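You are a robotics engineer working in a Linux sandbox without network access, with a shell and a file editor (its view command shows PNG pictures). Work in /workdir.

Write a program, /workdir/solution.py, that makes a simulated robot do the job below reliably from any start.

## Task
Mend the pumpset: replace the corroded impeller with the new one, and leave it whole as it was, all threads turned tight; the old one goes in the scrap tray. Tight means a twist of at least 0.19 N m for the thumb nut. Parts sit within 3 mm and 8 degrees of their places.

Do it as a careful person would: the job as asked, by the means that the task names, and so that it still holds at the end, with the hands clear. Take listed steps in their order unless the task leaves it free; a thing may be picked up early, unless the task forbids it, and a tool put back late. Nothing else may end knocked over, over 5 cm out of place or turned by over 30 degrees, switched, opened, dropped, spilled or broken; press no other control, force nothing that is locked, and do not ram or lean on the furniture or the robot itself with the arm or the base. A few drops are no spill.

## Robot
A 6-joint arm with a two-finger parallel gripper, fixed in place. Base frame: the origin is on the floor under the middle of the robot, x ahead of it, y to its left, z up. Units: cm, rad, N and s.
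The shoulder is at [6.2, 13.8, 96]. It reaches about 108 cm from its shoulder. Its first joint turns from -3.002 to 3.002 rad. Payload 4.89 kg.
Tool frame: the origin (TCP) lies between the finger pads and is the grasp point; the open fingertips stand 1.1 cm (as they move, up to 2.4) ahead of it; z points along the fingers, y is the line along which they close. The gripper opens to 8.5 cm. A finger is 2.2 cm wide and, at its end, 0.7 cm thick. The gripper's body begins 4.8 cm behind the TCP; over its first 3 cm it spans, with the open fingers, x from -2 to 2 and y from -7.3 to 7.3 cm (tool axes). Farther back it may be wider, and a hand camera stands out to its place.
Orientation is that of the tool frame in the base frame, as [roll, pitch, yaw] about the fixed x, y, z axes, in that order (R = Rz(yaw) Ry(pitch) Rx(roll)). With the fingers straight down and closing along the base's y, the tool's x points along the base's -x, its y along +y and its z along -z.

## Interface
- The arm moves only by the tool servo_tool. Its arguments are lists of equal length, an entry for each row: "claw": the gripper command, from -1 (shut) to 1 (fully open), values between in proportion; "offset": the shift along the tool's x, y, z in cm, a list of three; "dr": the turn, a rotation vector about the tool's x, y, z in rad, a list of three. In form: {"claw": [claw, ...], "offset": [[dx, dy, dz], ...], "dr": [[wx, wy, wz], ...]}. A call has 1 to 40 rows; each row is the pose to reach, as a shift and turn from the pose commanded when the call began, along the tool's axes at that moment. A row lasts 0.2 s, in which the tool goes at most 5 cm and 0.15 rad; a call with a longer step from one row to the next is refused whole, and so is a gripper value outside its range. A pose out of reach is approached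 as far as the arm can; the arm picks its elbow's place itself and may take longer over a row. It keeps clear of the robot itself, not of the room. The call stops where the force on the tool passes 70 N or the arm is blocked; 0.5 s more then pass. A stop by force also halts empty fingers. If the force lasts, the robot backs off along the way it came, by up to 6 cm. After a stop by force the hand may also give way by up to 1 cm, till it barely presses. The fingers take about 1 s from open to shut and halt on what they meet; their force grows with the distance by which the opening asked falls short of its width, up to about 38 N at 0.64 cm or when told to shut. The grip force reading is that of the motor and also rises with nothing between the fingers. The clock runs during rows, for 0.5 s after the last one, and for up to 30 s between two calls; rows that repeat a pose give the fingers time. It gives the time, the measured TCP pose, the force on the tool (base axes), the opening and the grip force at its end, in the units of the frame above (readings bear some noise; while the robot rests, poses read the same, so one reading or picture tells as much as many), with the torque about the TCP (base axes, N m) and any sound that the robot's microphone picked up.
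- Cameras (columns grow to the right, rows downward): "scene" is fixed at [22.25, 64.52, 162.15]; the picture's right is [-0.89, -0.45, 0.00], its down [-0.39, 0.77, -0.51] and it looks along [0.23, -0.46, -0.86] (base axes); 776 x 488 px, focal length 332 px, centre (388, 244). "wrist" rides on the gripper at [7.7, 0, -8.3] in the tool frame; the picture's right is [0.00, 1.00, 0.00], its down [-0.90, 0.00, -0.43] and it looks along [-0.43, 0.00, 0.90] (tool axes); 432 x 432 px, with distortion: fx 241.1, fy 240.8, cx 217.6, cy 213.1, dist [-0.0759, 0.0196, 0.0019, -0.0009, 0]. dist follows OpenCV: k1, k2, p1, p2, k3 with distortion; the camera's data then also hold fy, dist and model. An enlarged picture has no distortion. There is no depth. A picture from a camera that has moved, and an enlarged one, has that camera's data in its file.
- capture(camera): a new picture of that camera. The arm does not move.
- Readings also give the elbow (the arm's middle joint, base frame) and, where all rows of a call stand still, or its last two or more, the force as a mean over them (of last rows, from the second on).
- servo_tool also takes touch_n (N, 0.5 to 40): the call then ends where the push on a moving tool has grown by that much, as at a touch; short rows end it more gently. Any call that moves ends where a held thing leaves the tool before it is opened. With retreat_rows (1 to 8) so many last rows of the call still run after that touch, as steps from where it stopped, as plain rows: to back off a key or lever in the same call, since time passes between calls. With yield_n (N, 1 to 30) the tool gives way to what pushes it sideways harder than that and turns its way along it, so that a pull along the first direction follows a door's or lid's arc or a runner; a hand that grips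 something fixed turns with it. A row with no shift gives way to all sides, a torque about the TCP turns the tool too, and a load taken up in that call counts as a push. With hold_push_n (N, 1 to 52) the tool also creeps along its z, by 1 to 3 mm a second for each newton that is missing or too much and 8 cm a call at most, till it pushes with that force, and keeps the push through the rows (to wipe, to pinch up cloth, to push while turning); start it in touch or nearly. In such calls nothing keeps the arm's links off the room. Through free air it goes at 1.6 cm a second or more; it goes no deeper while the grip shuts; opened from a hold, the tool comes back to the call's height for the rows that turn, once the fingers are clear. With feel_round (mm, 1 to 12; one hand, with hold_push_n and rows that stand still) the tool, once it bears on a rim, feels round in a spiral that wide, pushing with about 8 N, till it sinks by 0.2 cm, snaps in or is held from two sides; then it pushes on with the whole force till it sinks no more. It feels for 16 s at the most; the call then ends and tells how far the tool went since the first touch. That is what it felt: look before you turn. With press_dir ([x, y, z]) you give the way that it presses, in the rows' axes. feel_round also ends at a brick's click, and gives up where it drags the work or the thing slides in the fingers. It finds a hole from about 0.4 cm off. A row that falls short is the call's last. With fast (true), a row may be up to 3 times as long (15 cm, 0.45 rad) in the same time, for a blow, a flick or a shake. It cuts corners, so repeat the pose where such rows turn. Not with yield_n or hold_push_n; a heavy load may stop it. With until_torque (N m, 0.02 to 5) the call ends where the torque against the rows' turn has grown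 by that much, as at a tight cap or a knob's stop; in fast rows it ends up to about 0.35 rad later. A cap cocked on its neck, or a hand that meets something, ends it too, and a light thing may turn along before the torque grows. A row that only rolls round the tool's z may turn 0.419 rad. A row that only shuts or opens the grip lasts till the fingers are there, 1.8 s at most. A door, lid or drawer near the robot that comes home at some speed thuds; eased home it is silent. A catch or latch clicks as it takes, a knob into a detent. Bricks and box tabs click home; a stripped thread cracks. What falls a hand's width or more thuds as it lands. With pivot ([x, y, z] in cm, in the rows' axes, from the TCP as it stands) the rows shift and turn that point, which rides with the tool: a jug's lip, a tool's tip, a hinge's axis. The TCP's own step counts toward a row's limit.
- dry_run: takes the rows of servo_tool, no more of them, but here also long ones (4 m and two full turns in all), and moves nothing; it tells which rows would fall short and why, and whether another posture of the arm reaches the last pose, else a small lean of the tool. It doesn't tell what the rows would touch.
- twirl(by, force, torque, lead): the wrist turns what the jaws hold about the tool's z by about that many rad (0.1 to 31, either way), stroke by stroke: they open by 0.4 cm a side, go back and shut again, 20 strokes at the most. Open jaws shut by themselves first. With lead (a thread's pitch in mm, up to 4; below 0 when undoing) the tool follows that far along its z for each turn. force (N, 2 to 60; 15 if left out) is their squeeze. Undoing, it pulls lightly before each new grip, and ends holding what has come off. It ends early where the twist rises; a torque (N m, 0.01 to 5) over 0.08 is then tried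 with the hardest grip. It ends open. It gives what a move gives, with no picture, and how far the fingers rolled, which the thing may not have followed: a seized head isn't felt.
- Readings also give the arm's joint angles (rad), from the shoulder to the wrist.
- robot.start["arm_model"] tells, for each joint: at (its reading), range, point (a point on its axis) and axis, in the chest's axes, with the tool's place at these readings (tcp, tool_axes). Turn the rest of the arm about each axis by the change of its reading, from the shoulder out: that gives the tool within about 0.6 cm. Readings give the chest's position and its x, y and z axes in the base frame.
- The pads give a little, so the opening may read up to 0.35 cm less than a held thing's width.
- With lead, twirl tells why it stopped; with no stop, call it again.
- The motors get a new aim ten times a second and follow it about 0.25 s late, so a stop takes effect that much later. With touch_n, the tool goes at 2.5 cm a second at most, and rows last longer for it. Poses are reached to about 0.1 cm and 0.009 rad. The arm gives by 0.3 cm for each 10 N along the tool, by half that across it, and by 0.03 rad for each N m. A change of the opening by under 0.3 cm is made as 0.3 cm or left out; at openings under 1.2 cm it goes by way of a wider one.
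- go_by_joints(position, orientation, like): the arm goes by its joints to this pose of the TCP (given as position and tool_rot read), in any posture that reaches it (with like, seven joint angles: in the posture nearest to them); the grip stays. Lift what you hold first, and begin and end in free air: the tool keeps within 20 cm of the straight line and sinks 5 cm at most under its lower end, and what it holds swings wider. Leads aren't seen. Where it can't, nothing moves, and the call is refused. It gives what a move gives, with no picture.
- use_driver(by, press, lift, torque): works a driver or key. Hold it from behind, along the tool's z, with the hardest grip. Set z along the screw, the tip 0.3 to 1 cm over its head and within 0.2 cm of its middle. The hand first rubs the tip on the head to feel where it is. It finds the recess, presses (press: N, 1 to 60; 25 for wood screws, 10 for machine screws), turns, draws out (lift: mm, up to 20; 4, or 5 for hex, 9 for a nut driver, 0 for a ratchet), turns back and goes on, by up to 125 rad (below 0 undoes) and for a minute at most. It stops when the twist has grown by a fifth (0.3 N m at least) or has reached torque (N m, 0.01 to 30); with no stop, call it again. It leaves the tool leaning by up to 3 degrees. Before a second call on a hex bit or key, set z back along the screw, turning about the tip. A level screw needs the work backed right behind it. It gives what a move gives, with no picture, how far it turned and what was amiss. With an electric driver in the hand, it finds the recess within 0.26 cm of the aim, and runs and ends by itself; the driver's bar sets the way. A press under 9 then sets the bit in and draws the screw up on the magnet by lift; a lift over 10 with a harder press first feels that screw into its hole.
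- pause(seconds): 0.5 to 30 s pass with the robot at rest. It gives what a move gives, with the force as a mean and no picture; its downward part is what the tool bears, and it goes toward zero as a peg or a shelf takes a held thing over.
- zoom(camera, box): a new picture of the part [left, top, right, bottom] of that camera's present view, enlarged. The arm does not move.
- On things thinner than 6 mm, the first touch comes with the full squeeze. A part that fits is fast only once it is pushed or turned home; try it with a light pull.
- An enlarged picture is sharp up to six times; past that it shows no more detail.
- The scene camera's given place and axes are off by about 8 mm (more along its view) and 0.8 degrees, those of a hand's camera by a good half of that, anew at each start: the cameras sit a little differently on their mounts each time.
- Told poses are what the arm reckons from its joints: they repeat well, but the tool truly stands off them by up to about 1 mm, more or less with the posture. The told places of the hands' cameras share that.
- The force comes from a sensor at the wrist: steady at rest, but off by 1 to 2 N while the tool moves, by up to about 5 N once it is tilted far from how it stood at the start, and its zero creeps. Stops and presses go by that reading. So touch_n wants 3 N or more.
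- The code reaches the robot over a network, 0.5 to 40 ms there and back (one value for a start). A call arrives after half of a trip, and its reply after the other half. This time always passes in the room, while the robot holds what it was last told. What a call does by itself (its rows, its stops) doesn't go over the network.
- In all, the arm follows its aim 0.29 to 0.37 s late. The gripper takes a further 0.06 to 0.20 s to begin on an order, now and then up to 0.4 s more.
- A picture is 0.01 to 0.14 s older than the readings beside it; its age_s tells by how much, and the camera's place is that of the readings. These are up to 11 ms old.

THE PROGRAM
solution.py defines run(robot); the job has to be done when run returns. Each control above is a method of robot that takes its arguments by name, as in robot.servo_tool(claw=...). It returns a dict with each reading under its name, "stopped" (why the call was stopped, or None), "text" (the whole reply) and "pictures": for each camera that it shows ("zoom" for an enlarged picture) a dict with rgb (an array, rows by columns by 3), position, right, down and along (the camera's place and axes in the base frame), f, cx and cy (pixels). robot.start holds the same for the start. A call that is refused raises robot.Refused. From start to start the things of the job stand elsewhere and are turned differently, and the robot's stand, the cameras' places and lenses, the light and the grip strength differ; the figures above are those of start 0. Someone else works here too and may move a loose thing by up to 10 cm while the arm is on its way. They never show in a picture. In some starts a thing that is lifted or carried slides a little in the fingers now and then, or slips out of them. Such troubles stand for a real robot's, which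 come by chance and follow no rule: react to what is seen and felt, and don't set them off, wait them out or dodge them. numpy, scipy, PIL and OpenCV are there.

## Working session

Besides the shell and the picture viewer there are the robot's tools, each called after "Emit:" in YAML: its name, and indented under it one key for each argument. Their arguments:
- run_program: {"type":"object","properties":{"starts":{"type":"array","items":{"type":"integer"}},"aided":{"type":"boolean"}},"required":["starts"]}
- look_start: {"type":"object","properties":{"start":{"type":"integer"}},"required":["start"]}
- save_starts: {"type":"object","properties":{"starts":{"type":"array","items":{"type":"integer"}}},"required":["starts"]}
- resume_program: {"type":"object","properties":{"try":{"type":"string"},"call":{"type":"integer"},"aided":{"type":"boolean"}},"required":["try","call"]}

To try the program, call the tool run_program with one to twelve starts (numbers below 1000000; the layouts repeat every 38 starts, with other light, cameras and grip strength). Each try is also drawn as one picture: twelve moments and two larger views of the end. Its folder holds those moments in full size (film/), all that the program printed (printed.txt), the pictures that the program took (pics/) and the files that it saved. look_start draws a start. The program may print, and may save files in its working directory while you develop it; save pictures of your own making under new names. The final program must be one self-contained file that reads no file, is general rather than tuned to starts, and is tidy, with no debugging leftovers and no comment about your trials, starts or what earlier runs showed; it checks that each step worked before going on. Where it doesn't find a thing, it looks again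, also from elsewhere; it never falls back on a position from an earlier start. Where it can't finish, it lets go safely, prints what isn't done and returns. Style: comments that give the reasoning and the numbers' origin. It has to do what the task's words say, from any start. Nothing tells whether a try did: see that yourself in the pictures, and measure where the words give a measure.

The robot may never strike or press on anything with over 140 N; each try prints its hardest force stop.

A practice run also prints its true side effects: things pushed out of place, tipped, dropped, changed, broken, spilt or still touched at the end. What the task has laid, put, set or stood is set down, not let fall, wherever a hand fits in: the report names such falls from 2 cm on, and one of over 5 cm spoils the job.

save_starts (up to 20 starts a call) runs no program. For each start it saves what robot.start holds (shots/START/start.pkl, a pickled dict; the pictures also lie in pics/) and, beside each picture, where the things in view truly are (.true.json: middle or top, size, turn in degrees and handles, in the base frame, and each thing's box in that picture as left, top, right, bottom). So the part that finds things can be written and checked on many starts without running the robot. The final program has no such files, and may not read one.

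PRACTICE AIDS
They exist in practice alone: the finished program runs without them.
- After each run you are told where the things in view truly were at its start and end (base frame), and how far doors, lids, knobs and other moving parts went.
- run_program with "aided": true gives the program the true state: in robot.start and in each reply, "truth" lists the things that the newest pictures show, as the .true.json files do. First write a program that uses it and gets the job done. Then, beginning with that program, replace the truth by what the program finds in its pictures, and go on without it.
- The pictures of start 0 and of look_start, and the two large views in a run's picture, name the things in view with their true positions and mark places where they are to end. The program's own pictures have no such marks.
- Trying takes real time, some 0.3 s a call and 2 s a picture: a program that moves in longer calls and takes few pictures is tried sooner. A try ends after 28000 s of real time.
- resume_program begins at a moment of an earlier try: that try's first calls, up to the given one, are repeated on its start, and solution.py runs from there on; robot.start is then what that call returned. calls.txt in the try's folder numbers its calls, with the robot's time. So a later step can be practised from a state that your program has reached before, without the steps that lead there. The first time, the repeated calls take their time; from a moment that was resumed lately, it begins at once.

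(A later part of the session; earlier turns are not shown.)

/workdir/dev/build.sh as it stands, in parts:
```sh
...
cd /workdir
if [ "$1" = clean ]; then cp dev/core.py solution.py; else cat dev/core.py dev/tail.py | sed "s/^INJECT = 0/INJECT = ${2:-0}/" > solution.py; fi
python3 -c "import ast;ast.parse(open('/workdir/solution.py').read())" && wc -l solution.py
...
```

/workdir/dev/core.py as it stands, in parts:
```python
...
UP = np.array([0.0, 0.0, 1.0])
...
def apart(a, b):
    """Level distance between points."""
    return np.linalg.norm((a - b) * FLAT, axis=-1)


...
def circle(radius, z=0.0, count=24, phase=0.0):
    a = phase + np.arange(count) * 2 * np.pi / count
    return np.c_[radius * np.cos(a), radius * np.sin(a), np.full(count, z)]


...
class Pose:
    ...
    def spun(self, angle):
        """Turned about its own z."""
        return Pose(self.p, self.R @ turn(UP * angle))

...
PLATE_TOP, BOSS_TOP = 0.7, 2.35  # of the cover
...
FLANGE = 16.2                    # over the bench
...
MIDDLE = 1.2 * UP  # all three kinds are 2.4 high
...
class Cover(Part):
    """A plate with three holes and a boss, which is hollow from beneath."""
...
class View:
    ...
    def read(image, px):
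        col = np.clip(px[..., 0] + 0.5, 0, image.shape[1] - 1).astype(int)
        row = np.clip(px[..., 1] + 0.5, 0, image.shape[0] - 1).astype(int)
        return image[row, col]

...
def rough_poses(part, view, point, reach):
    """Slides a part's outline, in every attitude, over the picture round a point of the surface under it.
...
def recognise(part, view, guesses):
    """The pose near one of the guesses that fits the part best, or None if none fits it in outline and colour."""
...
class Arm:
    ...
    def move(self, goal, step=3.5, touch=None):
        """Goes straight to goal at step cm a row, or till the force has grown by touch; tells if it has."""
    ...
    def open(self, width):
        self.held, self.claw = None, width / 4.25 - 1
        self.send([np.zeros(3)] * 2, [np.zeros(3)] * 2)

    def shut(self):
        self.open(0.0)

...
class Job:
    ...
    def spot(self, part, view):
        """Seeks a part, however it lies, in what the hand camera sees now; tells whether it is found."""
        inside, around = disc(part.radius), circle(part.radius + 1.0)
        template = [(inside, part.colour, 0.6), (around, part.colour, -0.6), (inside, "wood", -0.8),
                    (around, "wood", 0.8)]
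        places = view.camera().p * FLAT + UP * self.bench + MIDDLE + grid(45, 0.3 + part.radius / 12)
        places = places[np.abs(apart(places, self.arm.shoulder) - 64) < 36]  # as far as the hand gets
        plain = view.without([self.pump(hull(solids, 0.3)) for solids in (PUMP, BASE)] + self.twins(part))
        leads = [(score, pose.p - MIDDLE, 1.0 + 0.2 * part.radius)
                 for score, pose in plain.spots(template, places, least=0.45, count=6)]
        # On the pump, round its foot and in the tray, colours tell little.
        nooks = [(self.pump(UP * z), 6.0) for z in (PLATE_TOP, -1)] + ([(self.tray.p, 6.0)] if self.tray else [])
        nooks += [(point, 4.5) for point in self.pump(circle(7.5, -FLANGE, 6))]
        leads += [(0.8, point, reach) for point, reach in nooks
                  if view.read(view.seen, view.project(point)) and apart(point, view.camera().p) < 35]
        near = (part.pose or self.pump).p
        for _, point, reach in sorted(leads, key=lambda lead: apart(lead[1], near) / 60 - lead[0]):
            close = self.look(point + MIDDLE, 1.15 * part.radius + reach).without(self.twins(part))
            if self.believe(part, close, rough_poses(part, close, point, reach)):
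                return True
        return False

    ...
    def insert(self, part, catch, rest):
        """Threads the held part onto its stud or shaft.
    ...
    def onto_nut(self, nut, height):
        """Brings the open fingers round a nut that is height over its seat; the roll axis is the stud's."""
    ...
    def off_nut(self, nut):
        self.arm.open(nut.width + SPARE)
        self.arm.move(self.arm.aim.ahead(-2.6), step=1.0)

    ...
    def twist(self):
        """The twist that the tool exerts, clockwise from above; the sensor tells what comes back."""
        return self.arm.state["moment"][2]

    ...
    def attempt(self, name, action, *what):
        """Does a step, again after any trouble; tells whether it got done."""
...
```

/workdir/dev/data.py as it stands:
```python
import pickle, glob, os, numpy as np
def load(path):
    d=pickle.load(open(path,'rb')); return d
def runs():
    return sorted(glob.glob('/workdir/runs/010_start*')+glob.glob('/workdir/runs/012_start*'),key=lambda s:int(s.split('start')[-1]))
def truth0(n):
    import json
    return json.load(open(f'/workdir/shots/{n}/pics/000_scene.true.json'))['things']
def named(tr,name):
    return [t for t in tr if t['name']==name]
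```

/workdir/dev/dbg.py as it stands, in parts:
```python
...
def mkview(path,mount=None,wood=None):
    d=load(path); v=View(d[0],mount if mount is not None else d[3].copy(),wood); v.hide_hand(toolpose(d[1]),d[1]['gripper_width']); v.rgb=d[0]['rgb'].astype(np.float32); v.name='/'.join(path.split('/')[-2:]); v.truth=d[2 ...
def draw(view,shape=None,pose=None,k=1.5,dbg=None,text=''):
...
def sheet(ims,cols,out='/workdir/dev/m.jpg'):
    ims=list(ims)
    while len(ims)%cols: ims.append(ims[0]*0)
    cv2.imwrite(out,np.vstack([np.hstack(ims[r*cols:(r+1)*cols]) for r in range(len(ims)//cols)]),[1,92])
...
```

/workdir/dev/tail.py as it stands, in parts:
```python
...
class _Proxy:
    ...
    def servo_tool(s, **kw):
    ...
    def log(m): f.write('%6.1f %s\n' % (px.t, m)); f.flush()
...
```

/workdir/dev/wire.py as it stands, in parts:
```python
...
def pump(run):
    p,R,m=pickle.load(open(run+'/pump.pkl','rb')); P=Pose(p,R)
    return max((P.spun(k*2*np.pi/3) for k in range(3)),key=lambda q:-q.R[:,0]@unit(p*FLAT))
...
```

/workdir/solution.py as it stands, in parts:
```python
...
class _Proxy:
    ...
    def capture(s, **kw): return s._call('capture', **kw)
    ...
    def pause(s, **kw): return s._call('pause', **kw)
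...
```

```bash
cd /workdir && grep -v ' > ' runs/023_start18/log.txt | awk '$1>=734' | grep -v -E ' rows | transit|! (park|remove)' | head -16 | sed 's/| est //; s/ true c/ T/; s/ err.*//' | cut -c1-260; cat dev/t_rec.py | head -30
```

```text
 734.0 ! insert Mishap('the cover slipped out of the fingers')
 734.0 ! fit_cover Mishap('the cover slipped out of the fingers')
 734.0    TRUTH [('new impeller', [55.5, 62.7, 90.4], 0), ('pump cover', [50.5, 58.1, 91.0], 21), ('thumb nut', [42.6, 47.9, 75.2], 0), ('thumb nut', [36.8, 55.4, 75.2], 0), ('thumb nut', [39.5, 44.5, 75.2], 0), ('corroded impeller', [36.7, 81.4, 75.6], 0), ('
 734.0 < back_off 
 739.7    #314 capture 
 739.7    #315 zoom [125, 108, 316, 299]
 739.7      fit [0.286 P(52.87 61.49 93.41 y-130.2 l4.8)]
 739.7 < track False P(52.21 61.14 93.78 y-140.5 l0.2) T[50.5, 58.1, 91.0] y67.0 t21
 739.7    #316 zoom [84, 97, 334, 347]
 739.7      fit [0.420 P(55.29 62.94 97.27 y172.2 l84.2)]
 739.7    #317 zoom [92, 97, 327, 333]
 739.7      fit [0.362 P(56.29 64.59 95.20 y-2.0 l-89.5)]
 739.7    #318 zoom [137, 54, 285, 202]
 739.7      fit [0.237 P(51.22 57.75 78.90 y-150.2 l-60.8)]
 739.7    #319 zoom [182, 80, 324, 222]
 739.7      fit [0.307 P(51.40 67.09 79.79 y-36.7 l89.0)]
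import sys; sys.path.insert(0,'dev')
from dbg import *
import core, glob, time
kinds={'nut_t':(Nut,'thumb nut','black'),'cover_p':(Cover,'pump cover','blue'),'impeller_c':(Impeller,'corroded impeller','green'),'impeller_n':(Impeller,'new impeller','brass')}
last=[0]; bf=core.best_fit
def bfl(*a): 
    r=bf(*a); last[0]=r; return r
core.best_fit=bfl
rng=np.random.default_rng(0); ims=[]
for run in sorted(glob.glob('runs/015_start*')):
    wood=None
    for f in sorted(glob.glob(run+'/v*.pkl')):
        tag=f.split('/')[-1][5:-4]
        if tag in('hov','over'): wood=mkview(f).wood; continue
        k=tag.replace('near','')
        if k not in kinds or k not in sys.argv[1:]: continue
        cls,nm,col=kinds[k]; part=cls(nm,col); v=mkview(f,wood=wood)
        ts=[t for t in v.truth or [] if t['name']==nm]
        if not ts: continue
        t=min(ts,key=lambda t:np.linalg.norm(v.project(np.array(t['centre']))-216)); c=np.array(t['centre'])
        if c[2]<70 or np.linalg.norm(v.project(c)-216)>130: continue
        pt=c*FLAT+UP*(74.2 if c[2]<88 else 90.7)+rng.uniform(-.7,.7,3)*FLAT
        t0=time.time(); g=rough_poses(part,v,pt,1.5); t1=time.time(); p=recognise(part,v,g); s,q=last[0]
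        tilt=np.degrees(np.arccos(q.R[2,2])); err=q(MIDDLE)-c
        bad=p is None or abs(tilt-t['tilt'])>5 or np.linalg.norm(err)>0.6
        print(f[5:-4].ljust(36),'s %.2f col %.2f tilt %3.0f/%3d'%(s,v.share(col,q(part.core)),tilt,t['tilt']),err.round(2),'%.1f %.1f'%(t1-t0,time.time()-t1),'BAD'*bool(bad))
        if bad: ims.append(draw(v,part.shape,q,1.0))
if ims: sheet(ims[:12],4)
```

```bash
cd /workdir && cat > dev/t_half.py <<'EOF'
import sys; sys.path.insert(0,'dev')
from dbg import *
import core, time
last=[0]; bf=core.best_fit
def bfl(*a): 
    r=bf(*a); last[0]=r; return r
core.best_fit=bfl
d='runs/023_start18/'; wood=mkview(d+'v314.pkl').wood; part=Cover('c','blue'); ims=[]
for f,pt,reach in (('v316',[55.5,62.6,90.9],6),('v316',[55.5,62.6,90.9],9),('v317',[55.5,62.6,89.2],9),('v316',[50.5,58.1,88.2],2)):
    v=mkview(d+f+'.pkl',wood=wood); t0=time.time(); g=rough_poses(part,v,np.array(pt),reach); p=recognise(part,v,g); s,q=last[0]
    print(f,reach,round(s,2),q(MIDDLE),np.degrees(q.lean),p is not None,round(time.time()-t0,1)); ims.append(draw(v,part.shape,q,0.75))
sheet(ims,4)
EOF
python3 dev/t_half.py
```

```text
v316 6 0.38 [55.402 64.524 96.748] 85.30962780426563 False 0.8
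v316 9 0.84 [50.429 58.082 91.033] 21.294520158057825 True 0.9
v317 9 0.85 [50.429 58.079 91.049] 21.42925944084921 True 0.8
v316 2 0.85 [50.427 58.08  91.037] 21.393722416549807 True 0.5
```

View /workdir/dev/m.jpg

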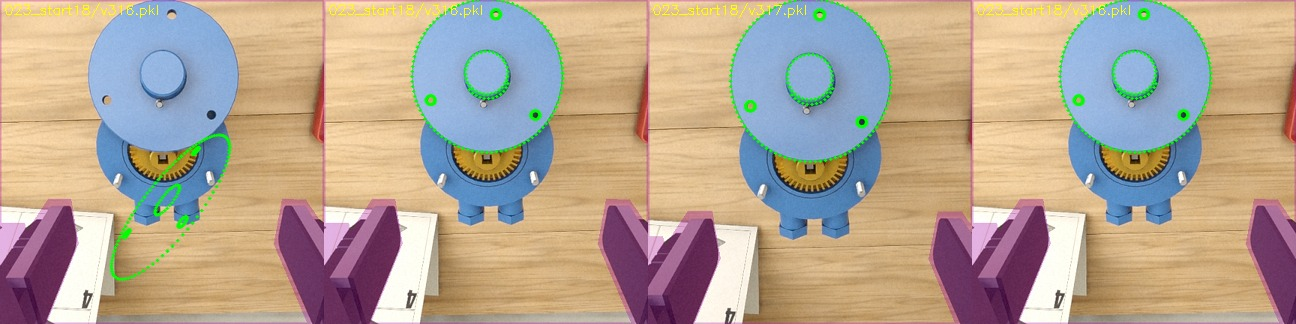

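```bash
cd /workdir && python3 - <<'EOF'
s = open('dev/core.py').read()
a = '''        nooks = [(self.pump(UP * z), 6.0) for z in (PLATE_TOP, -1)] + ([(self.tray.p, 6.0)] if self.tray else [])
        nooks += [(point, 4.5) for point in self.pump(circle(7.5, -FLANGE, 6))]
'''
assert s.count(a) == 1
s = s.replace(a, '''        nooks = [(self.pump(UP * z), 5.5 + 0.6 * part.radius) for z in (PLATE_TOP, -1)]
        nooks += [(point, 4.5) for point in self.pump(circle(7.5, -FLANGE, 6))]
        nooks += [(self.tray.p, 6.0)] if self.tray else []
''')
open('dev/core.py', 'w').write(s)
EOF
cat > dev/exp_torque.py <<'EOF'


def run(robot):
    job = Job(robot)
    steps = job.steps()
    while steps and job.attempt(*steps[0]):
        steps.pop(0)
    print('left', [s[0] for s in steps])
    robot.pause(seconds=20)
    for k, nut in enumerate(job.nuts):
        job.onto_nut(nut, 0.0); zero = job.twist(); job.arm.shut(); out = []
        for _ in range(14):
            job.arm.move(job.arm.aim.spun(-0.04 if k else 0.04)); out.append(round(job.twist() - zero, 2))
        print('loosen' if k else 'turn on', out)
        job.off_nut(nut)
EOF
cat dev/core.py dev/exp_torque.py > solution.py
```

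```text
(no output)
```

Emit:
run_program:
  starts: [3,25]
  aided: true

```text
start 3: the program ran to its end; ended at 1132 s after 512 calls; force stops 0; side effects: none; picture: runs/024_start3/film.png
truly, at the start (base frame, cm): new impeller middle [66.0, 48.8, 75.2], turned -123.0 degrees; pump cover middle [55.5, 62.6, 91.4], turned -45.0 degrees; thumb nut middle [52.2, 59.3, 92.1], turned -45.0 degrees; thumb nut middle [60.0, 61.4, 92.1], turned -45.0 degrees; thumb nut middle [54.3, 67.1, 92.1], turned -45.0 degrees; scrap tray top [36.8, 82.0, 74.4], turned -45.0 degrees
truly, at the end (base frame, cm): pump cover middle [55.5, 62.7, 91.4], turned -165.0 degrees; thumb nut middle [52.2, 59.3, 92.1], turned 174.0 degrees; thumb nut middle [60.0, 61.4, 92.1], turned 174.0 degrees; thumb nut middle [54.3, 67.1, 92.1], turned 114.0 degrees; corroded impeller middle [36.4, 81.1, 75.6], turned -32.0 degrees; scrap tray top [36.8, 82.0, 74.4], turned -45.0 degrees; scrap tray middle [36.8, 82.0, 75.2], turned -45.0 degrees
take off the cover: the cover slipped out of the fingers
left []
turn on [0.09, 0.11, 0.12, -0.04, -0.02, -0.11, -0.12, 0.14, 0.3, 0.31, 0.39, 0.36, 0.35, 0.51]
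loosen [-0.1, -0.14, -0.17, -0.12, -0.11, -0.14, -0.13, -0.1, -0.1, -0.04, -0.05, -0.01, -0.03, -0.03]
loosen [-0.38, -0.2, -0.22, -0.18, -0.17, -0.15, -0.12, 0.02, -0.01, 0.06, 0.2, 0.02, -0.15, -0.21]

start 25: the program ran to its end; ended at 1214 s after 562 calls; force stops 0; side effects: none; picture: runs/024_start25/film.png
truly, at the start (base frame, cm): new impeller middle [50.4, 40.9, 75.2], turned -161.0 degrees; pump cover middle [55.5, 55.5, 91.4], turned -45.0 degrees; thumb nut middle [52.2, 52.2, 92.1], turned -45.0 degrees; thumb nut middle [60.0, 54.3, 92.1], turned -45.0 degrees; thumb nut middle [54.3, 60.1, 92.1], turned -45.0 degrees; scrap tray top [36.7, 75.0, 74.4], turned -45.0 degrees
truly, at the end (base frame, cm): pump cover middle [55.5, 55.6, 91.4], turned -45.0 degrees; thumb nut middle [52.2, 52.2, 92.1], turned 138.0 degrees; thumb nut middle [60.0, 54.3, 92.1], turned 128.0 degrees; thumb nut middle [54.3, 60.1, 92.1], turned 68.0 degrees; corroded impeller middle [36.4, 73.9, 75.6], turned -31.0 degrees; scrap tray top [36.7, 75.0, 74.4], turned -45.0 degrees; scrap tray middle [36.7, 75.0, 75.2], turned -45.0 degrees; leaflet middle [91.9, 51.3, 87.3], turned -48.0 degrees
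run on nut 1: the thumb nut is no longer where it was
run on nut 3: the thumb nut slipped out of the fingers
left []
turn on [-0.1, 0.09, 0.19, 0.39, 0.39, 0.45, 0.47, 0.59, 0.35, 0.49, 0.46, 0.37, 0.34, 0.34]
loosen [-0.09, -0.13, -0.1, -0.18, -0.04, -0.13, -0.11, -0.02, 0.01, -0.01, 0.01, -0.03, -0.01, -0.03]
loosen [-0.17, -0.07, -0.12, 0.02, 0.0, -0.05, 0.05, 0.06, -0.08, -0.26, -0.34, -0.24, -0.28, -0.32]
```

```bash
cd /workdir && python3 - <<'EOF'
import glob, re, numpy as np
for f in sorted(glob.glob('runs/018_*/log.txt'))[:5] + sorted(glob.glob('runs/022_*/log.txt'))[:4]:
    L = open(f).read().split('\n'); on = False
    for l in L:
        if '> tighten' in l: on = True; seq = []; 
        elif on and ' rows ' in l:
            M = eval(re.search(r' M (\[.*?\])', l)[1]); F = eval(re.search(r' F (\[.*?\])', l)[1]); w = float(re.search(r' w ([\d.]+)', l)[1]); j = float(re.search(r'j6 ([-\d.]+)', l)[1])
            if w < 3 or abs(j + 1) < 0.03: seq.append('%.2f:%.2f(%.2f)' % (j, M[2], w))
        elif '< tighten' in l: on = False; print(f[5:16], ' '.join(seq))
EOF
grep -A34 -m1 '> run_down' runs/018_start17/log.txt | grep -E 'until_torque' | cut -c1-210 | tail -5
```

```text
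018_start17 -1.00:0.02(3.36) -1.00:-0.06(2.56) -0.75:-0.07(2.44) -0.52:0.42(2.40)
018_start17 -1.00:-0.02(3.36) -1.00:-0.02(2.56) -0.76:0.13(2.40) -0.61:0.33(2.36)
018_start17 -1.01:0.01(3.36) -1.01:-0.02(2.52) -0.77:0.39(2.52)
018_start21 -1.00:0.02(3.39) -1.01:0.11(2.55) -0.82:0.26(2.55) -0.72:0.16(2.55) -0.56:0.32(2.55) -0.51:0.35(2.55) -0.48:0.31(2.55) -0.42:0.20(2.55) -0.28:0.07(2.55) -0.05:-0.20(2.43) 0.18:0.50(2.40)
018_start21 -1.02:0.02(3.36) -1.02:0.04(2.49) -0.77:0.17(2.49) -0.62:0.27(2.49) -0.53:0.46(2.49)
018_start21 -1.01:0.01(3.45) -1.01:0.02(2.55) -0.76:0.22(2.55) -0.65:0.15(2.55) -0.49:0.30(2.55) -0.43:0.23(2.55) -0.33:0.21(2.55) -0.20:0.04(2.49) 0.03:0.33(2.40) 0.07:0.42(2.40)
018_start23 -1.01:0.03(3.44) -1.01:0.03(2.48) -0.77:0.11(2.48) -0.56:0.41(2.48)
018_start23 -1.01:0.04(3.44) -1.01:-0.04(2.52) -0.76:0.12(2.39) -0.56:0.22(2.39) -0.43:0.31(2.39) -0.36:0.38(2.39)
018_start23 -1.00:0.03(3.40) -1.00:-0.04(2.48) -0.76:0.22(2.39) -0.63:0.25(2.39) -0.53:0.32(2.39) -0.47:0.33(2.39) -0.41:0.26(2.39) -0.32:0.40(2.39)
018_start26 -1.01:0.03(3.45) -1.01:0.15(2.40) -0.84:0.29(2.40) -0.76:0.25(2.40) -0.66:0.22(2.40) -0.53:0.25(2.40) -0.43:0.28(2.40) -0.34:0.48(2.43)
018_start26 -1.01:-0.02(3.36) -1.02:0.01(2.55) -0.78:0.30(2.55) -0.74:0.18(2.55) -0.62:0.18(2.55) -0.49:0.04(2.49) -0.28:0.33(2.40)
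018_start26 -1.01:0.01(3.39) -1.01:-0.01(2.40) -0.76:0.16(2.40) -0.61:0.33(2.40) -0.58:0.32(2.40) -0.53:0.34(2.40)
018_start27 -1.01:0.03(3.41) -1.01:0.13(2.53) -0.83:0.26(2.53) -0.73:0.25(2.53) -0.62:0.43(2.53)
018_start27 -1.01:0.03(3.37) -1.01:0.12(2.44) -0.81:0.30(2.44) -0.75:0.20(2.44) -0.61:0.31(2.44) -0.55:0.36(2.44) -0.51:0.28(2.44) -0.43:0.51(2.44)
018_start27 -1.01:0.03(3.41) -1.01:0.07(2.55) -0.78:0.26(2.55) -0.68:0.36(2.55) -0.65:0.27(2.55) -0.56:0.22(2.55) -0.43:0.18(2.53) -0.27:0.15(2.44) -0.10:0.47(2.40)
022_start1/ -1.01:0.00(3.36) -1.01:0.00(2.56) -0.77:0.25(2.56) -0.69:0.21(2.56) -0.57:0.15(2.56) -0.41:-0.06(2.52) -0.17:0.29(2.40) -0.11:0.54(2.40)
022_start1/ -1.01:-0.01(3.36) -1.00:-0.09(2.52) -0.77:0.04(2.40) -0.54:0.35(2.40)
022_start1/ -1.01:0.01(3.36) -1.01:-0.04(2.56) -0.77:0.21(2.56) -0.64:-0.02(2.52) -0.39:0.19(2.40) -0.26:0.31(2.40) -0.21:0.18(2.40) -0.07:0.48(2.40)
022_start10 -1.01:0.00(3.36) -1.01:0.09(2.52) -0.82:0.25(2.52) -0.73:0.32(2.52) -0.70:0.29(2.52) -0.64:0.30(2.52) -0.59:0.29(2.52) -0.53:0.42(2.52)
022_start10 -1.01:0.01(3.36) -1.01:0.12(2.52) -0.83:0.25(2.52) -0.73:0.20(2.52) -0.61:0.25(2.52) -0.52:0.42(2.52)
022_start10 -1.01:-0.02(3.36) -1.01:-0.05(2.39) -0.76:0.14(2.39) -0.62:0.36(2.39)
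022_start15 -1.01:0.00(3.45) -1.01:0.01(2.55) -0.76:0.09(2.55) -0.56:0.33(2.55)
022_start15 -1.01:0.01(3.45) -1.01:0.03(2.55) -0.77:0.25(2.55) -0.67:0.18(2.55) -0.53:0.04(2.48) -0.29:0.24(2.39) -0.20:0.37(2.39)
022_start15 -1.01:0.02(3.36) -1.01:0.08(2.48) -0.80:0.29(2.48) -0.72:0.30(2.48) -0.66:0.38(2.48)
022_start2/ -1.01:0.02(3.44) -1.01:0.01(2.48) -0.77:0.34(2.48) -0.73:0.24(2.48) -0.62:0.41(2.48)
022_start2/ -1.00:0.01(3.44) -1.01:0.09(2.56) -0.81:0.18(2.56) -0.67:0.36(2.56)
022_start2/ -1.01:0.02(3.40) -1.01:0.06(2.56) -0.78:0.19(2.56) -0.64:0.34(2.56) -0.61:0.28(2.56) -0.53:0.25(2.56) -0.42:0.10(2.52) -0.22:0.16(2.40) -0.07:0.46(2.40)
 568.6    #266 rows 15 {'until_torque': 0.1} p [52.19, 45.09, 94.17] F [1.3, -2.4, 0.0] M [-0.11, -0.07, 0.03] w 2.4 j6 2.69  
 576.9    #268 rows 15 {'until_torque': 0.1} p [52.15, 45.05, 94.13] F [-0.9, -4.3, 0.8] M [0.01, -0.03, 0.03] w 2.4 j6 2.69  
 587.0    #270 rows 15 {'until_torque': 0.1} p [52.19, 45.12, 94.0] F [2.0, -1.7, -0.2] M [0.01, -0.03, 0.03] w 2.44 j6 2.69  
 596.0    #272 rows 15 {'until_torque': 0.1} p [52.18, 45.08, 93.99] F [-0.8, -4.3, 2.7] M [-0.04, -0.06, 0.03] w 2.48 j6 2.70  
 605.0    #274 rows 15 {'until_torque': 0.1} p [52.18, 45.09, 93.84] F [0.1, 0.1, -0.3] M [-0.05, -0.05, 0.09] w 2.44 j6 2.53 stopped in row 15: the torque grew by the amount asked; the commanded pose is now th
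```

```bash
cd /workdir && grep -h -o "heard: [a-z ,]*" runs/01[68]_*/log.txt runs/02[0-3]_*/log.txt | sort | uniq -c; cat > dev/exp_torque.py <<'EOF'


def run(robot):
    job = Job(robot)
    def yaw(nut):
        ts = [t for t in robot.capture(camera='wrist')['truth'] if t['name'] == 'thumb nut']
        return min(ts, key=lambda t: apart(np.array(t['centre']), nut.seat.p))['yaw'] if ts else None
    steps = job.steps(); snug = {}
    while steps and job.attempt(*steps[0]):
        s = steps.pop(0)
        if s[0].startswith('run on'): snug[id(s[2])] = yaw(s[2])
    print('left', [s[0] for s in steps])
    robot.pause(seconds=20)
    for k, nut in enumerate(job.nuts):
        job.onto_nut(nut, 0.0); out = [('snug', snug[id(nut)]), ('tight', yaw(nut))]
        for tq in (0.19, 0.25, 0.32, 0.42):
            r = robot.twirl(by=1.5, torque=tq, force=40, lead=1); out.append((tq, yaw(nut)))
            job.arm.state = r; job.arm.aim = job.arm.pose
        print(out); 
        if k == 0: print([l for l in r['text'].split('\n') if 'twi' in l or 'roll' in l])
        job.off_nut(nut)
EOF
cat dev/core.py dev/exp_torque.py > solution.py
```

```text
     44 heard: thud
      8 heard: thud, thud
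      1 heard: thud, thud, thud
      2 heard: thud, thud, thud, thud
```

Emit:
run_program:
  starts: [17,30,33]
  aided: true

```text
start 17: the program ran to its end; ended at 1218 s after 479 calls; force stops 0; side effects: none; picture: runs/025_start17/film.png
truly, at the start (base frame, cm): new impeller middle [37.4, 48.0, 75.2], turned 167.0 degrees; pump cover middle [55.5, 48.5, 91.4], turned -45.0 degrees; thumb nut middle [52.2, 45.1, 92.1], turned -45.0 degrees; thumb nut middle [60.0, 47.2, 92.1], turned -45.0 degrees; thumb nut middle [54.3, 53.0, 92.1], turned -45.0 degrees; scrap tray top [36.7, 67.9, 74.4], turned -45.0 degrees
truly, at the end (base frame, cm): pump cover middle [55.5, 48.5, 91.4], turned -45.0 degrees; thumb nut middle [52.2, 45.1, 92.1], turned 153.0 degrees; thumb nut middle [60.0, 47.2, 92.1], turned 164.0 degrees; thumb nut middle [54.3, 53.0, 92.1], turned 145.0 degrees; corroded impeller middle [36.6, 67.3, 75.6], turned -21.0 degrees; scrap tray top [36.7, 67.9, 74.4], turned -45.0 degrees; scrap tray middle [36.7, 67.9, 75.2], turned -45.0 degrees; leaflet middle [89.6, 53.3, 87.3], turned -53.0 degrees
left []
[('snug', -175.0), ('tight', 173.0), (0.19, 165.0), (0.25, 158.0), (0.32, 155.0), (0.42, 153.0)]
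['fingers rolled: 0.0', 'stopped: the twist at the wrist rose to the torque asked for']
[('snug', -177.0), ('tight', 169.0), (0.19, 175.0), (0.25, 173.0), (0.32, 170.0), (0.42, 164.0)]
[('snug', -177.0), ('tight', 146.0), (0.19, 146.0), (0.25, 146.0), (0.32, 151.0), (0.42, 145.0)]

start 30: the program ran to its end; ended at 1222 s after 488 calls; force stops 0; side effects: none; picture: runs/025_start30/film.png
truly, at the start (base frame, cm): new impeller middle [46.9, 44.4, 75.2], turned 3.0 degrees; pump cover middle [59.0, 59.1, 91.4], turned -45.0 degrees; thumb nut middle [55.7, 55.7, 92.1], turned -45.0 degrees; thumb nut middle [63.6, 57.9, 92.1], turned -45.0 degrees; thumb nut middle [57.8, 63.6, 92.1], turned -45.0 degrees; scrap tray top [40.3, 78.5, 74.4], turned -45.0 degrees
truly, at the end (base frame, cm): pump cover middle [59.1, 59.0, 91.4], turned -45.0 degrees; thumb nut middle [55.7, 55.7, 92.1], turned 146.0 degrees; thumb nut middle [63.6, 57.9, 92.1], turned 83.0 degrees; thumb nut middle [57.8, 63.6, 92.1], turned 117.0 degrees; corroded impeller middle [40.1, 78.0, 75.6], turned -17.0 degrees; scrap tray top [40.3, 78.5, 74.4], turned -45.0 degrees; scrap tray middle [40.3, 78.5, 75.2], turned -45.0 degrees; leaflet middle [92.1, 61.2, 87.3], turned -58.0 degrees
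left []
[('snug', 179.0), ('tight', 151.0), (0.19, 152.0), (0.25, 151.0), (0.32, 149.0), (0.42, 146.0)]
['fingers rolled: 0.0', 'stopped: the twist at the wrist rose to the torque asked for']
[('snug', 119.0), ('tight', 84.0), (0.19, 90.0), (0.25, 88.0), (0.32, 86.0), (0.42, 83.0)]
[('snug', 144.0), ('tight', 120.0), (0.19, 121.0), (0.25, 120.0), (0.32, 120.0), (0.42, 117.0)]

start 33: the program ran to its end; ended at 1222 s after 500 calls; force stops 0; side effects: none; picture: runs/025_start33/film.png
truly, at the start (base frame, cm): new impeller middle [71.4, 27.2, 75.2], turned -151.0 degrees; pump cover middle [62.6, 55.5, 91.4], turned -45.0 degrees; thumb nut middle [59.3, 52.2, 92.1], turned -45.0 degrees; thumb nut middle [67.1, 54.3, 92.1], turned -45.0 degrees; thumb nut middle [61.4, 60.0, 92.1], turned -45.0 degrees; scrap tray top [43.8, 75.0, 74.4], turned -45.0 degrees
truly, at the end (base frame, cm): pump cover middle [62.6, 55.5, 91.4], turned -45.0 degrees; thumb nut middle [59.3, 52.2, 92.1], turned 93.0 degrees; thumb nut middle [67.1, 54.3, 92.1], turned 80.0 degrees; thumb nut middle [61.4, 60.0, 92.1], turned 147.0 degrees; corroded impeller middle [43.6, 74.0, 75.6], turned -21.0 degrees; scrap tray top [43.8, 75.0, 74.4], turned -45.0 degrees; scrap tray middle [43.8, 75.0, 75.2], turned -45.0 degrees; leaflet middle [96.9, 53.1, 87.3], turned -40.0 degrees
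left []
[('snug', 118.0), ('tight', 104.0), (0.19, 104.0), (0.25, 102.0), (0.32, 101.0), (0.42, 92.0)]
['fingers rolled: 0.0', 'stopped: the twist at the wrist rose to the torque asked for']
[('snug', 105.0), ('tight', 79.0), (0.19, 86.0), (0.25, 85.0), (0.32, 84.0), (0.42, 80.0)]
[('snug', 171.0), ('tight', 147.0), (0.19, 156.0), (0.25, 156.0), (0.32, 153.0), (0.42, 147.0)]
```

```bash
cd /workdir && grep -A14 -m1 '> tighten' runs/018_start17/log.txt | cut -c1-150; cat > solution.py <<'EOF'
import numpy as np


def run(robot):
    def yaw():
        r = robot.capture(camera='wrist')
        ts = [t for t in r['truth'] if t['name'] == 'thumb nut']
        return min(ts, key=lambda t: np.linalg.norm(np.array(t['centre'])[:2] - p))['yaw']
    p = np.array(robot.start['position'][:2])
    print('open', yaw(), robot.start['moment'], robot.start['joint angles'][-1])
    r = robot.servo_tool(claw=[-1] * 2, offset=[[0, 0, 0]] * 2, dr=[[0, 0, 0]] * 2)
    for k in range(26):
        ms = [r['moment'][2]] + [robot.servo_tool(claw=[-1], offset=[[0, 0, 0]], dr=[[0, 0, 0]])['moment'][2] for _ in range(2)]
        print('%.0f' % np.degrees(r['joint angles'][-1]), yaw(), r['gripper_width'], ms, 'CRACK' if 'heard' in r['text'] else '')
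        r = robot.servo_tool(claw=[-1] * 3, offset=[[0, 0, 0]] * 3, dr=[[0, 0, 0.1]] * 3)
    r = robot.servo_tool(claw=[-0.2] * 2, offset=[[0, 0, 0]] * 2, dr=[[0, 0, 0]] * 2)
    print('open', yaw())
    for tq in (0.6, 0.9, 1.5, 3):
        r = robot.twirl(by=3, torque=tq, force=60, lead=1)
        print(tq, yaw(), [l for l in r['text'].split('\n') if 'twi' in l or 'roll' in l or 'heard' in l or 'stop' in l])
EOF
```

```text
 846.0 > tighten [thumb nut]
 847.2    #377 rows 2  p [54.28, 53.01, 98.41] F [0.1, 0.4, -0.5] M [-0.05, 0.01, 0.0] w 3.36 j6 -0.03  
 847.2    # transit 97.3 
 848.9    #378 rows 5  p [52.38, 45.13, 97.31] F [0.1, 0.9, 0.0] M [-0.12, 0.01, 0.0] w 3.36 j6 -0.04  
 850.2    #379 rows 3  p [52.37, 45.14, 96.37] F [-0.3, 0.7, 0.1] M [-0.09, -0.06, 0.02] w 3.36 j6 -0.04  
 850.2 > reach_in [thumb nut P(52.16 45.19 93.78 y-147.0 l-0.0)]
 851.5    #380 rows 3  p [52.37, 45.14, 96.38] F [-0.2, 1.0, 0.0] M [-0.14, -0.04, 0.02] w 3.36 j6 -0.04  
 852.8    #381 rows 3  p [52.16, 45.22, 96.37] F [0.5, 0.5, 0.4] M [-0.07, 0.06, 0.02] w 3.36 j6 -0.01  
 855.3    #382 rows 9 {'touch_n': 6} p [52.13, 45.18, 93.75] F [0.0, 0.8, 0.0] M [-0.11, -0.01, 0.01] w 3.36 j6 -0.01  
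 855.3 < reach_in  | est P(52.16 45.18 90.88 y74.8 l0.4) true c[52.2, 45.1, 92.1] y-175.0 t0 err [-0.03, 0.07, -0.02]
 856.8    #383 rows 4  p [52.13, 45.18, 93.76] F [-0.2, 0.4, 0.5] M [-0.05, -0.04, 0.02] w 3.36 j6 -1.00  
 858.5    #384 rows 2  p [52.18, 45.2, 93.78] F [2.3, 0.4, 0.2] M [0.02, -0.4, -0.06] w 2.56 j6 -1.00  
 860.0    #385 rows 4  p [52.2, 45.16, 93.77] F [2.2, 0.5, 0.0] M [-0.03, 0.1, -0.07] w 2.44 j6 -0.75  
 861.5    #386 rows 4  p [52.21, 45.16, 93.77] F [1.7, 2.2, 0.6] M [-0.1, 0.01, 0.42] w 2.4 j6 -0.52  
 863.4    #387 rows 2  p [52.21, 45.16, 93.77] F [-0.3, 0.2, 0.0] M [-0.03, -0.04, 0.01] w 3.36 j6 -0.51  
```

```bash
cd /workdir && ls && ls dev runs | head -100 && tail -80 solution.py
```

```text
dev
pics
runs
shots
solution.py
start0
dev:
L.sh
base.py
build.sh
cal.pkl
col.py
col2.py
core.py
core_v1.py
core_v2.py
data.py
dbg.py
exp_drop.py
exp_dry.py
exp_torque.py
g.py
head0.py
m.jpg
m2.png
mont.py
o.txt
pm.py
scenes0.jpg
scenes1.jpg
scenes2.jpg
scenes3.jpg
summ.py
t1.py
t2.py
t3.py
t4.py
t5.py
t6.py
t7.py
t_col.py
t_dry.py
t_dry2.py
t_feas.py
t_half.py
t_rec.py
t_slip.py
t_spot.py
t_stat.py
t_tray.py
tail.py
vis.py
wire.py
wrists.jpg

runs:
002_start1
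004_start0
005_start0
006_start0
007_start0
008_start0
009_start0
010_start0
010_start1
010_start10
010_start11
010_start2
010_start3
010_start4
010_start5
010_start6
010_start7
010_start8
010_start9
011_start1
011_start11
011_start3
011_start8
012_start12
012_start13
012_start14
012_start15
012_start16
012_start18
012_start19
012_start20
012_start22
012_start24
012_start25
012_start29
013_start0
013_start11
014_start1
014_start15
014_start19
014_start20
014_start22
014_start29
014_start3
014_start32
014_start36
014_start6
014_start8
014_start9
015_start0
import numpy as np


def run(robot):
    def yaw():
        r = robot.capture(camera='wrist')
        ts = [t for t in r['truth'] if t['name'] == 'thumb nut']
        return min(ts, key=lambda t: np.linalg.norm(np.array(t['centre'])[:2] - p))['yaw']
    p = np.array(robot.start['position'][:2])
    print('open', yaw(), robot.start['moment'], robot.start['joint angles'][-1])
    r = robot.servo_tool(claw=[-1] * 2, offset=[[0, 0, 0]] * 2, dr=[[0, 0, 0]] * 2)
    for k in range(26):
        ms = [r['moment'][2]] + [robot.servo_tool(claw=[-1], offset=[[0, 0, 0]], dr=[[0, 0, 0]])['moment'][2] for _ in range(2)]
        print('%.0f' % np.degrees(r['joint angles'][-1]), yaw(), r['gripper_width'], ms, 'CRACK' if 'heard' in r['text'] else '')
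        r = robot.servo_tool(claw=[-1] * 3, offset=[[0, 0, 0]] * 3, dr=[[0, 0, 0.1]] * 3)
    r = robot.servo_tool(claw=[-0.2] * 2, offset=[[0, 0, 0]] * 2, dr=[[0, 0, 0]] * 2)
    print('open', yaw())
    for tq in (0.6, 0.9, 1.5, 3):
        r = robot.twirl(by=3, torque=tq, force=60, lead=1)
        print(tq, yaw(), [l for l in r['text'].split('\n') if 'twi' in l or 'roll' in l or 'heard' in l or 'stop' in l])
```

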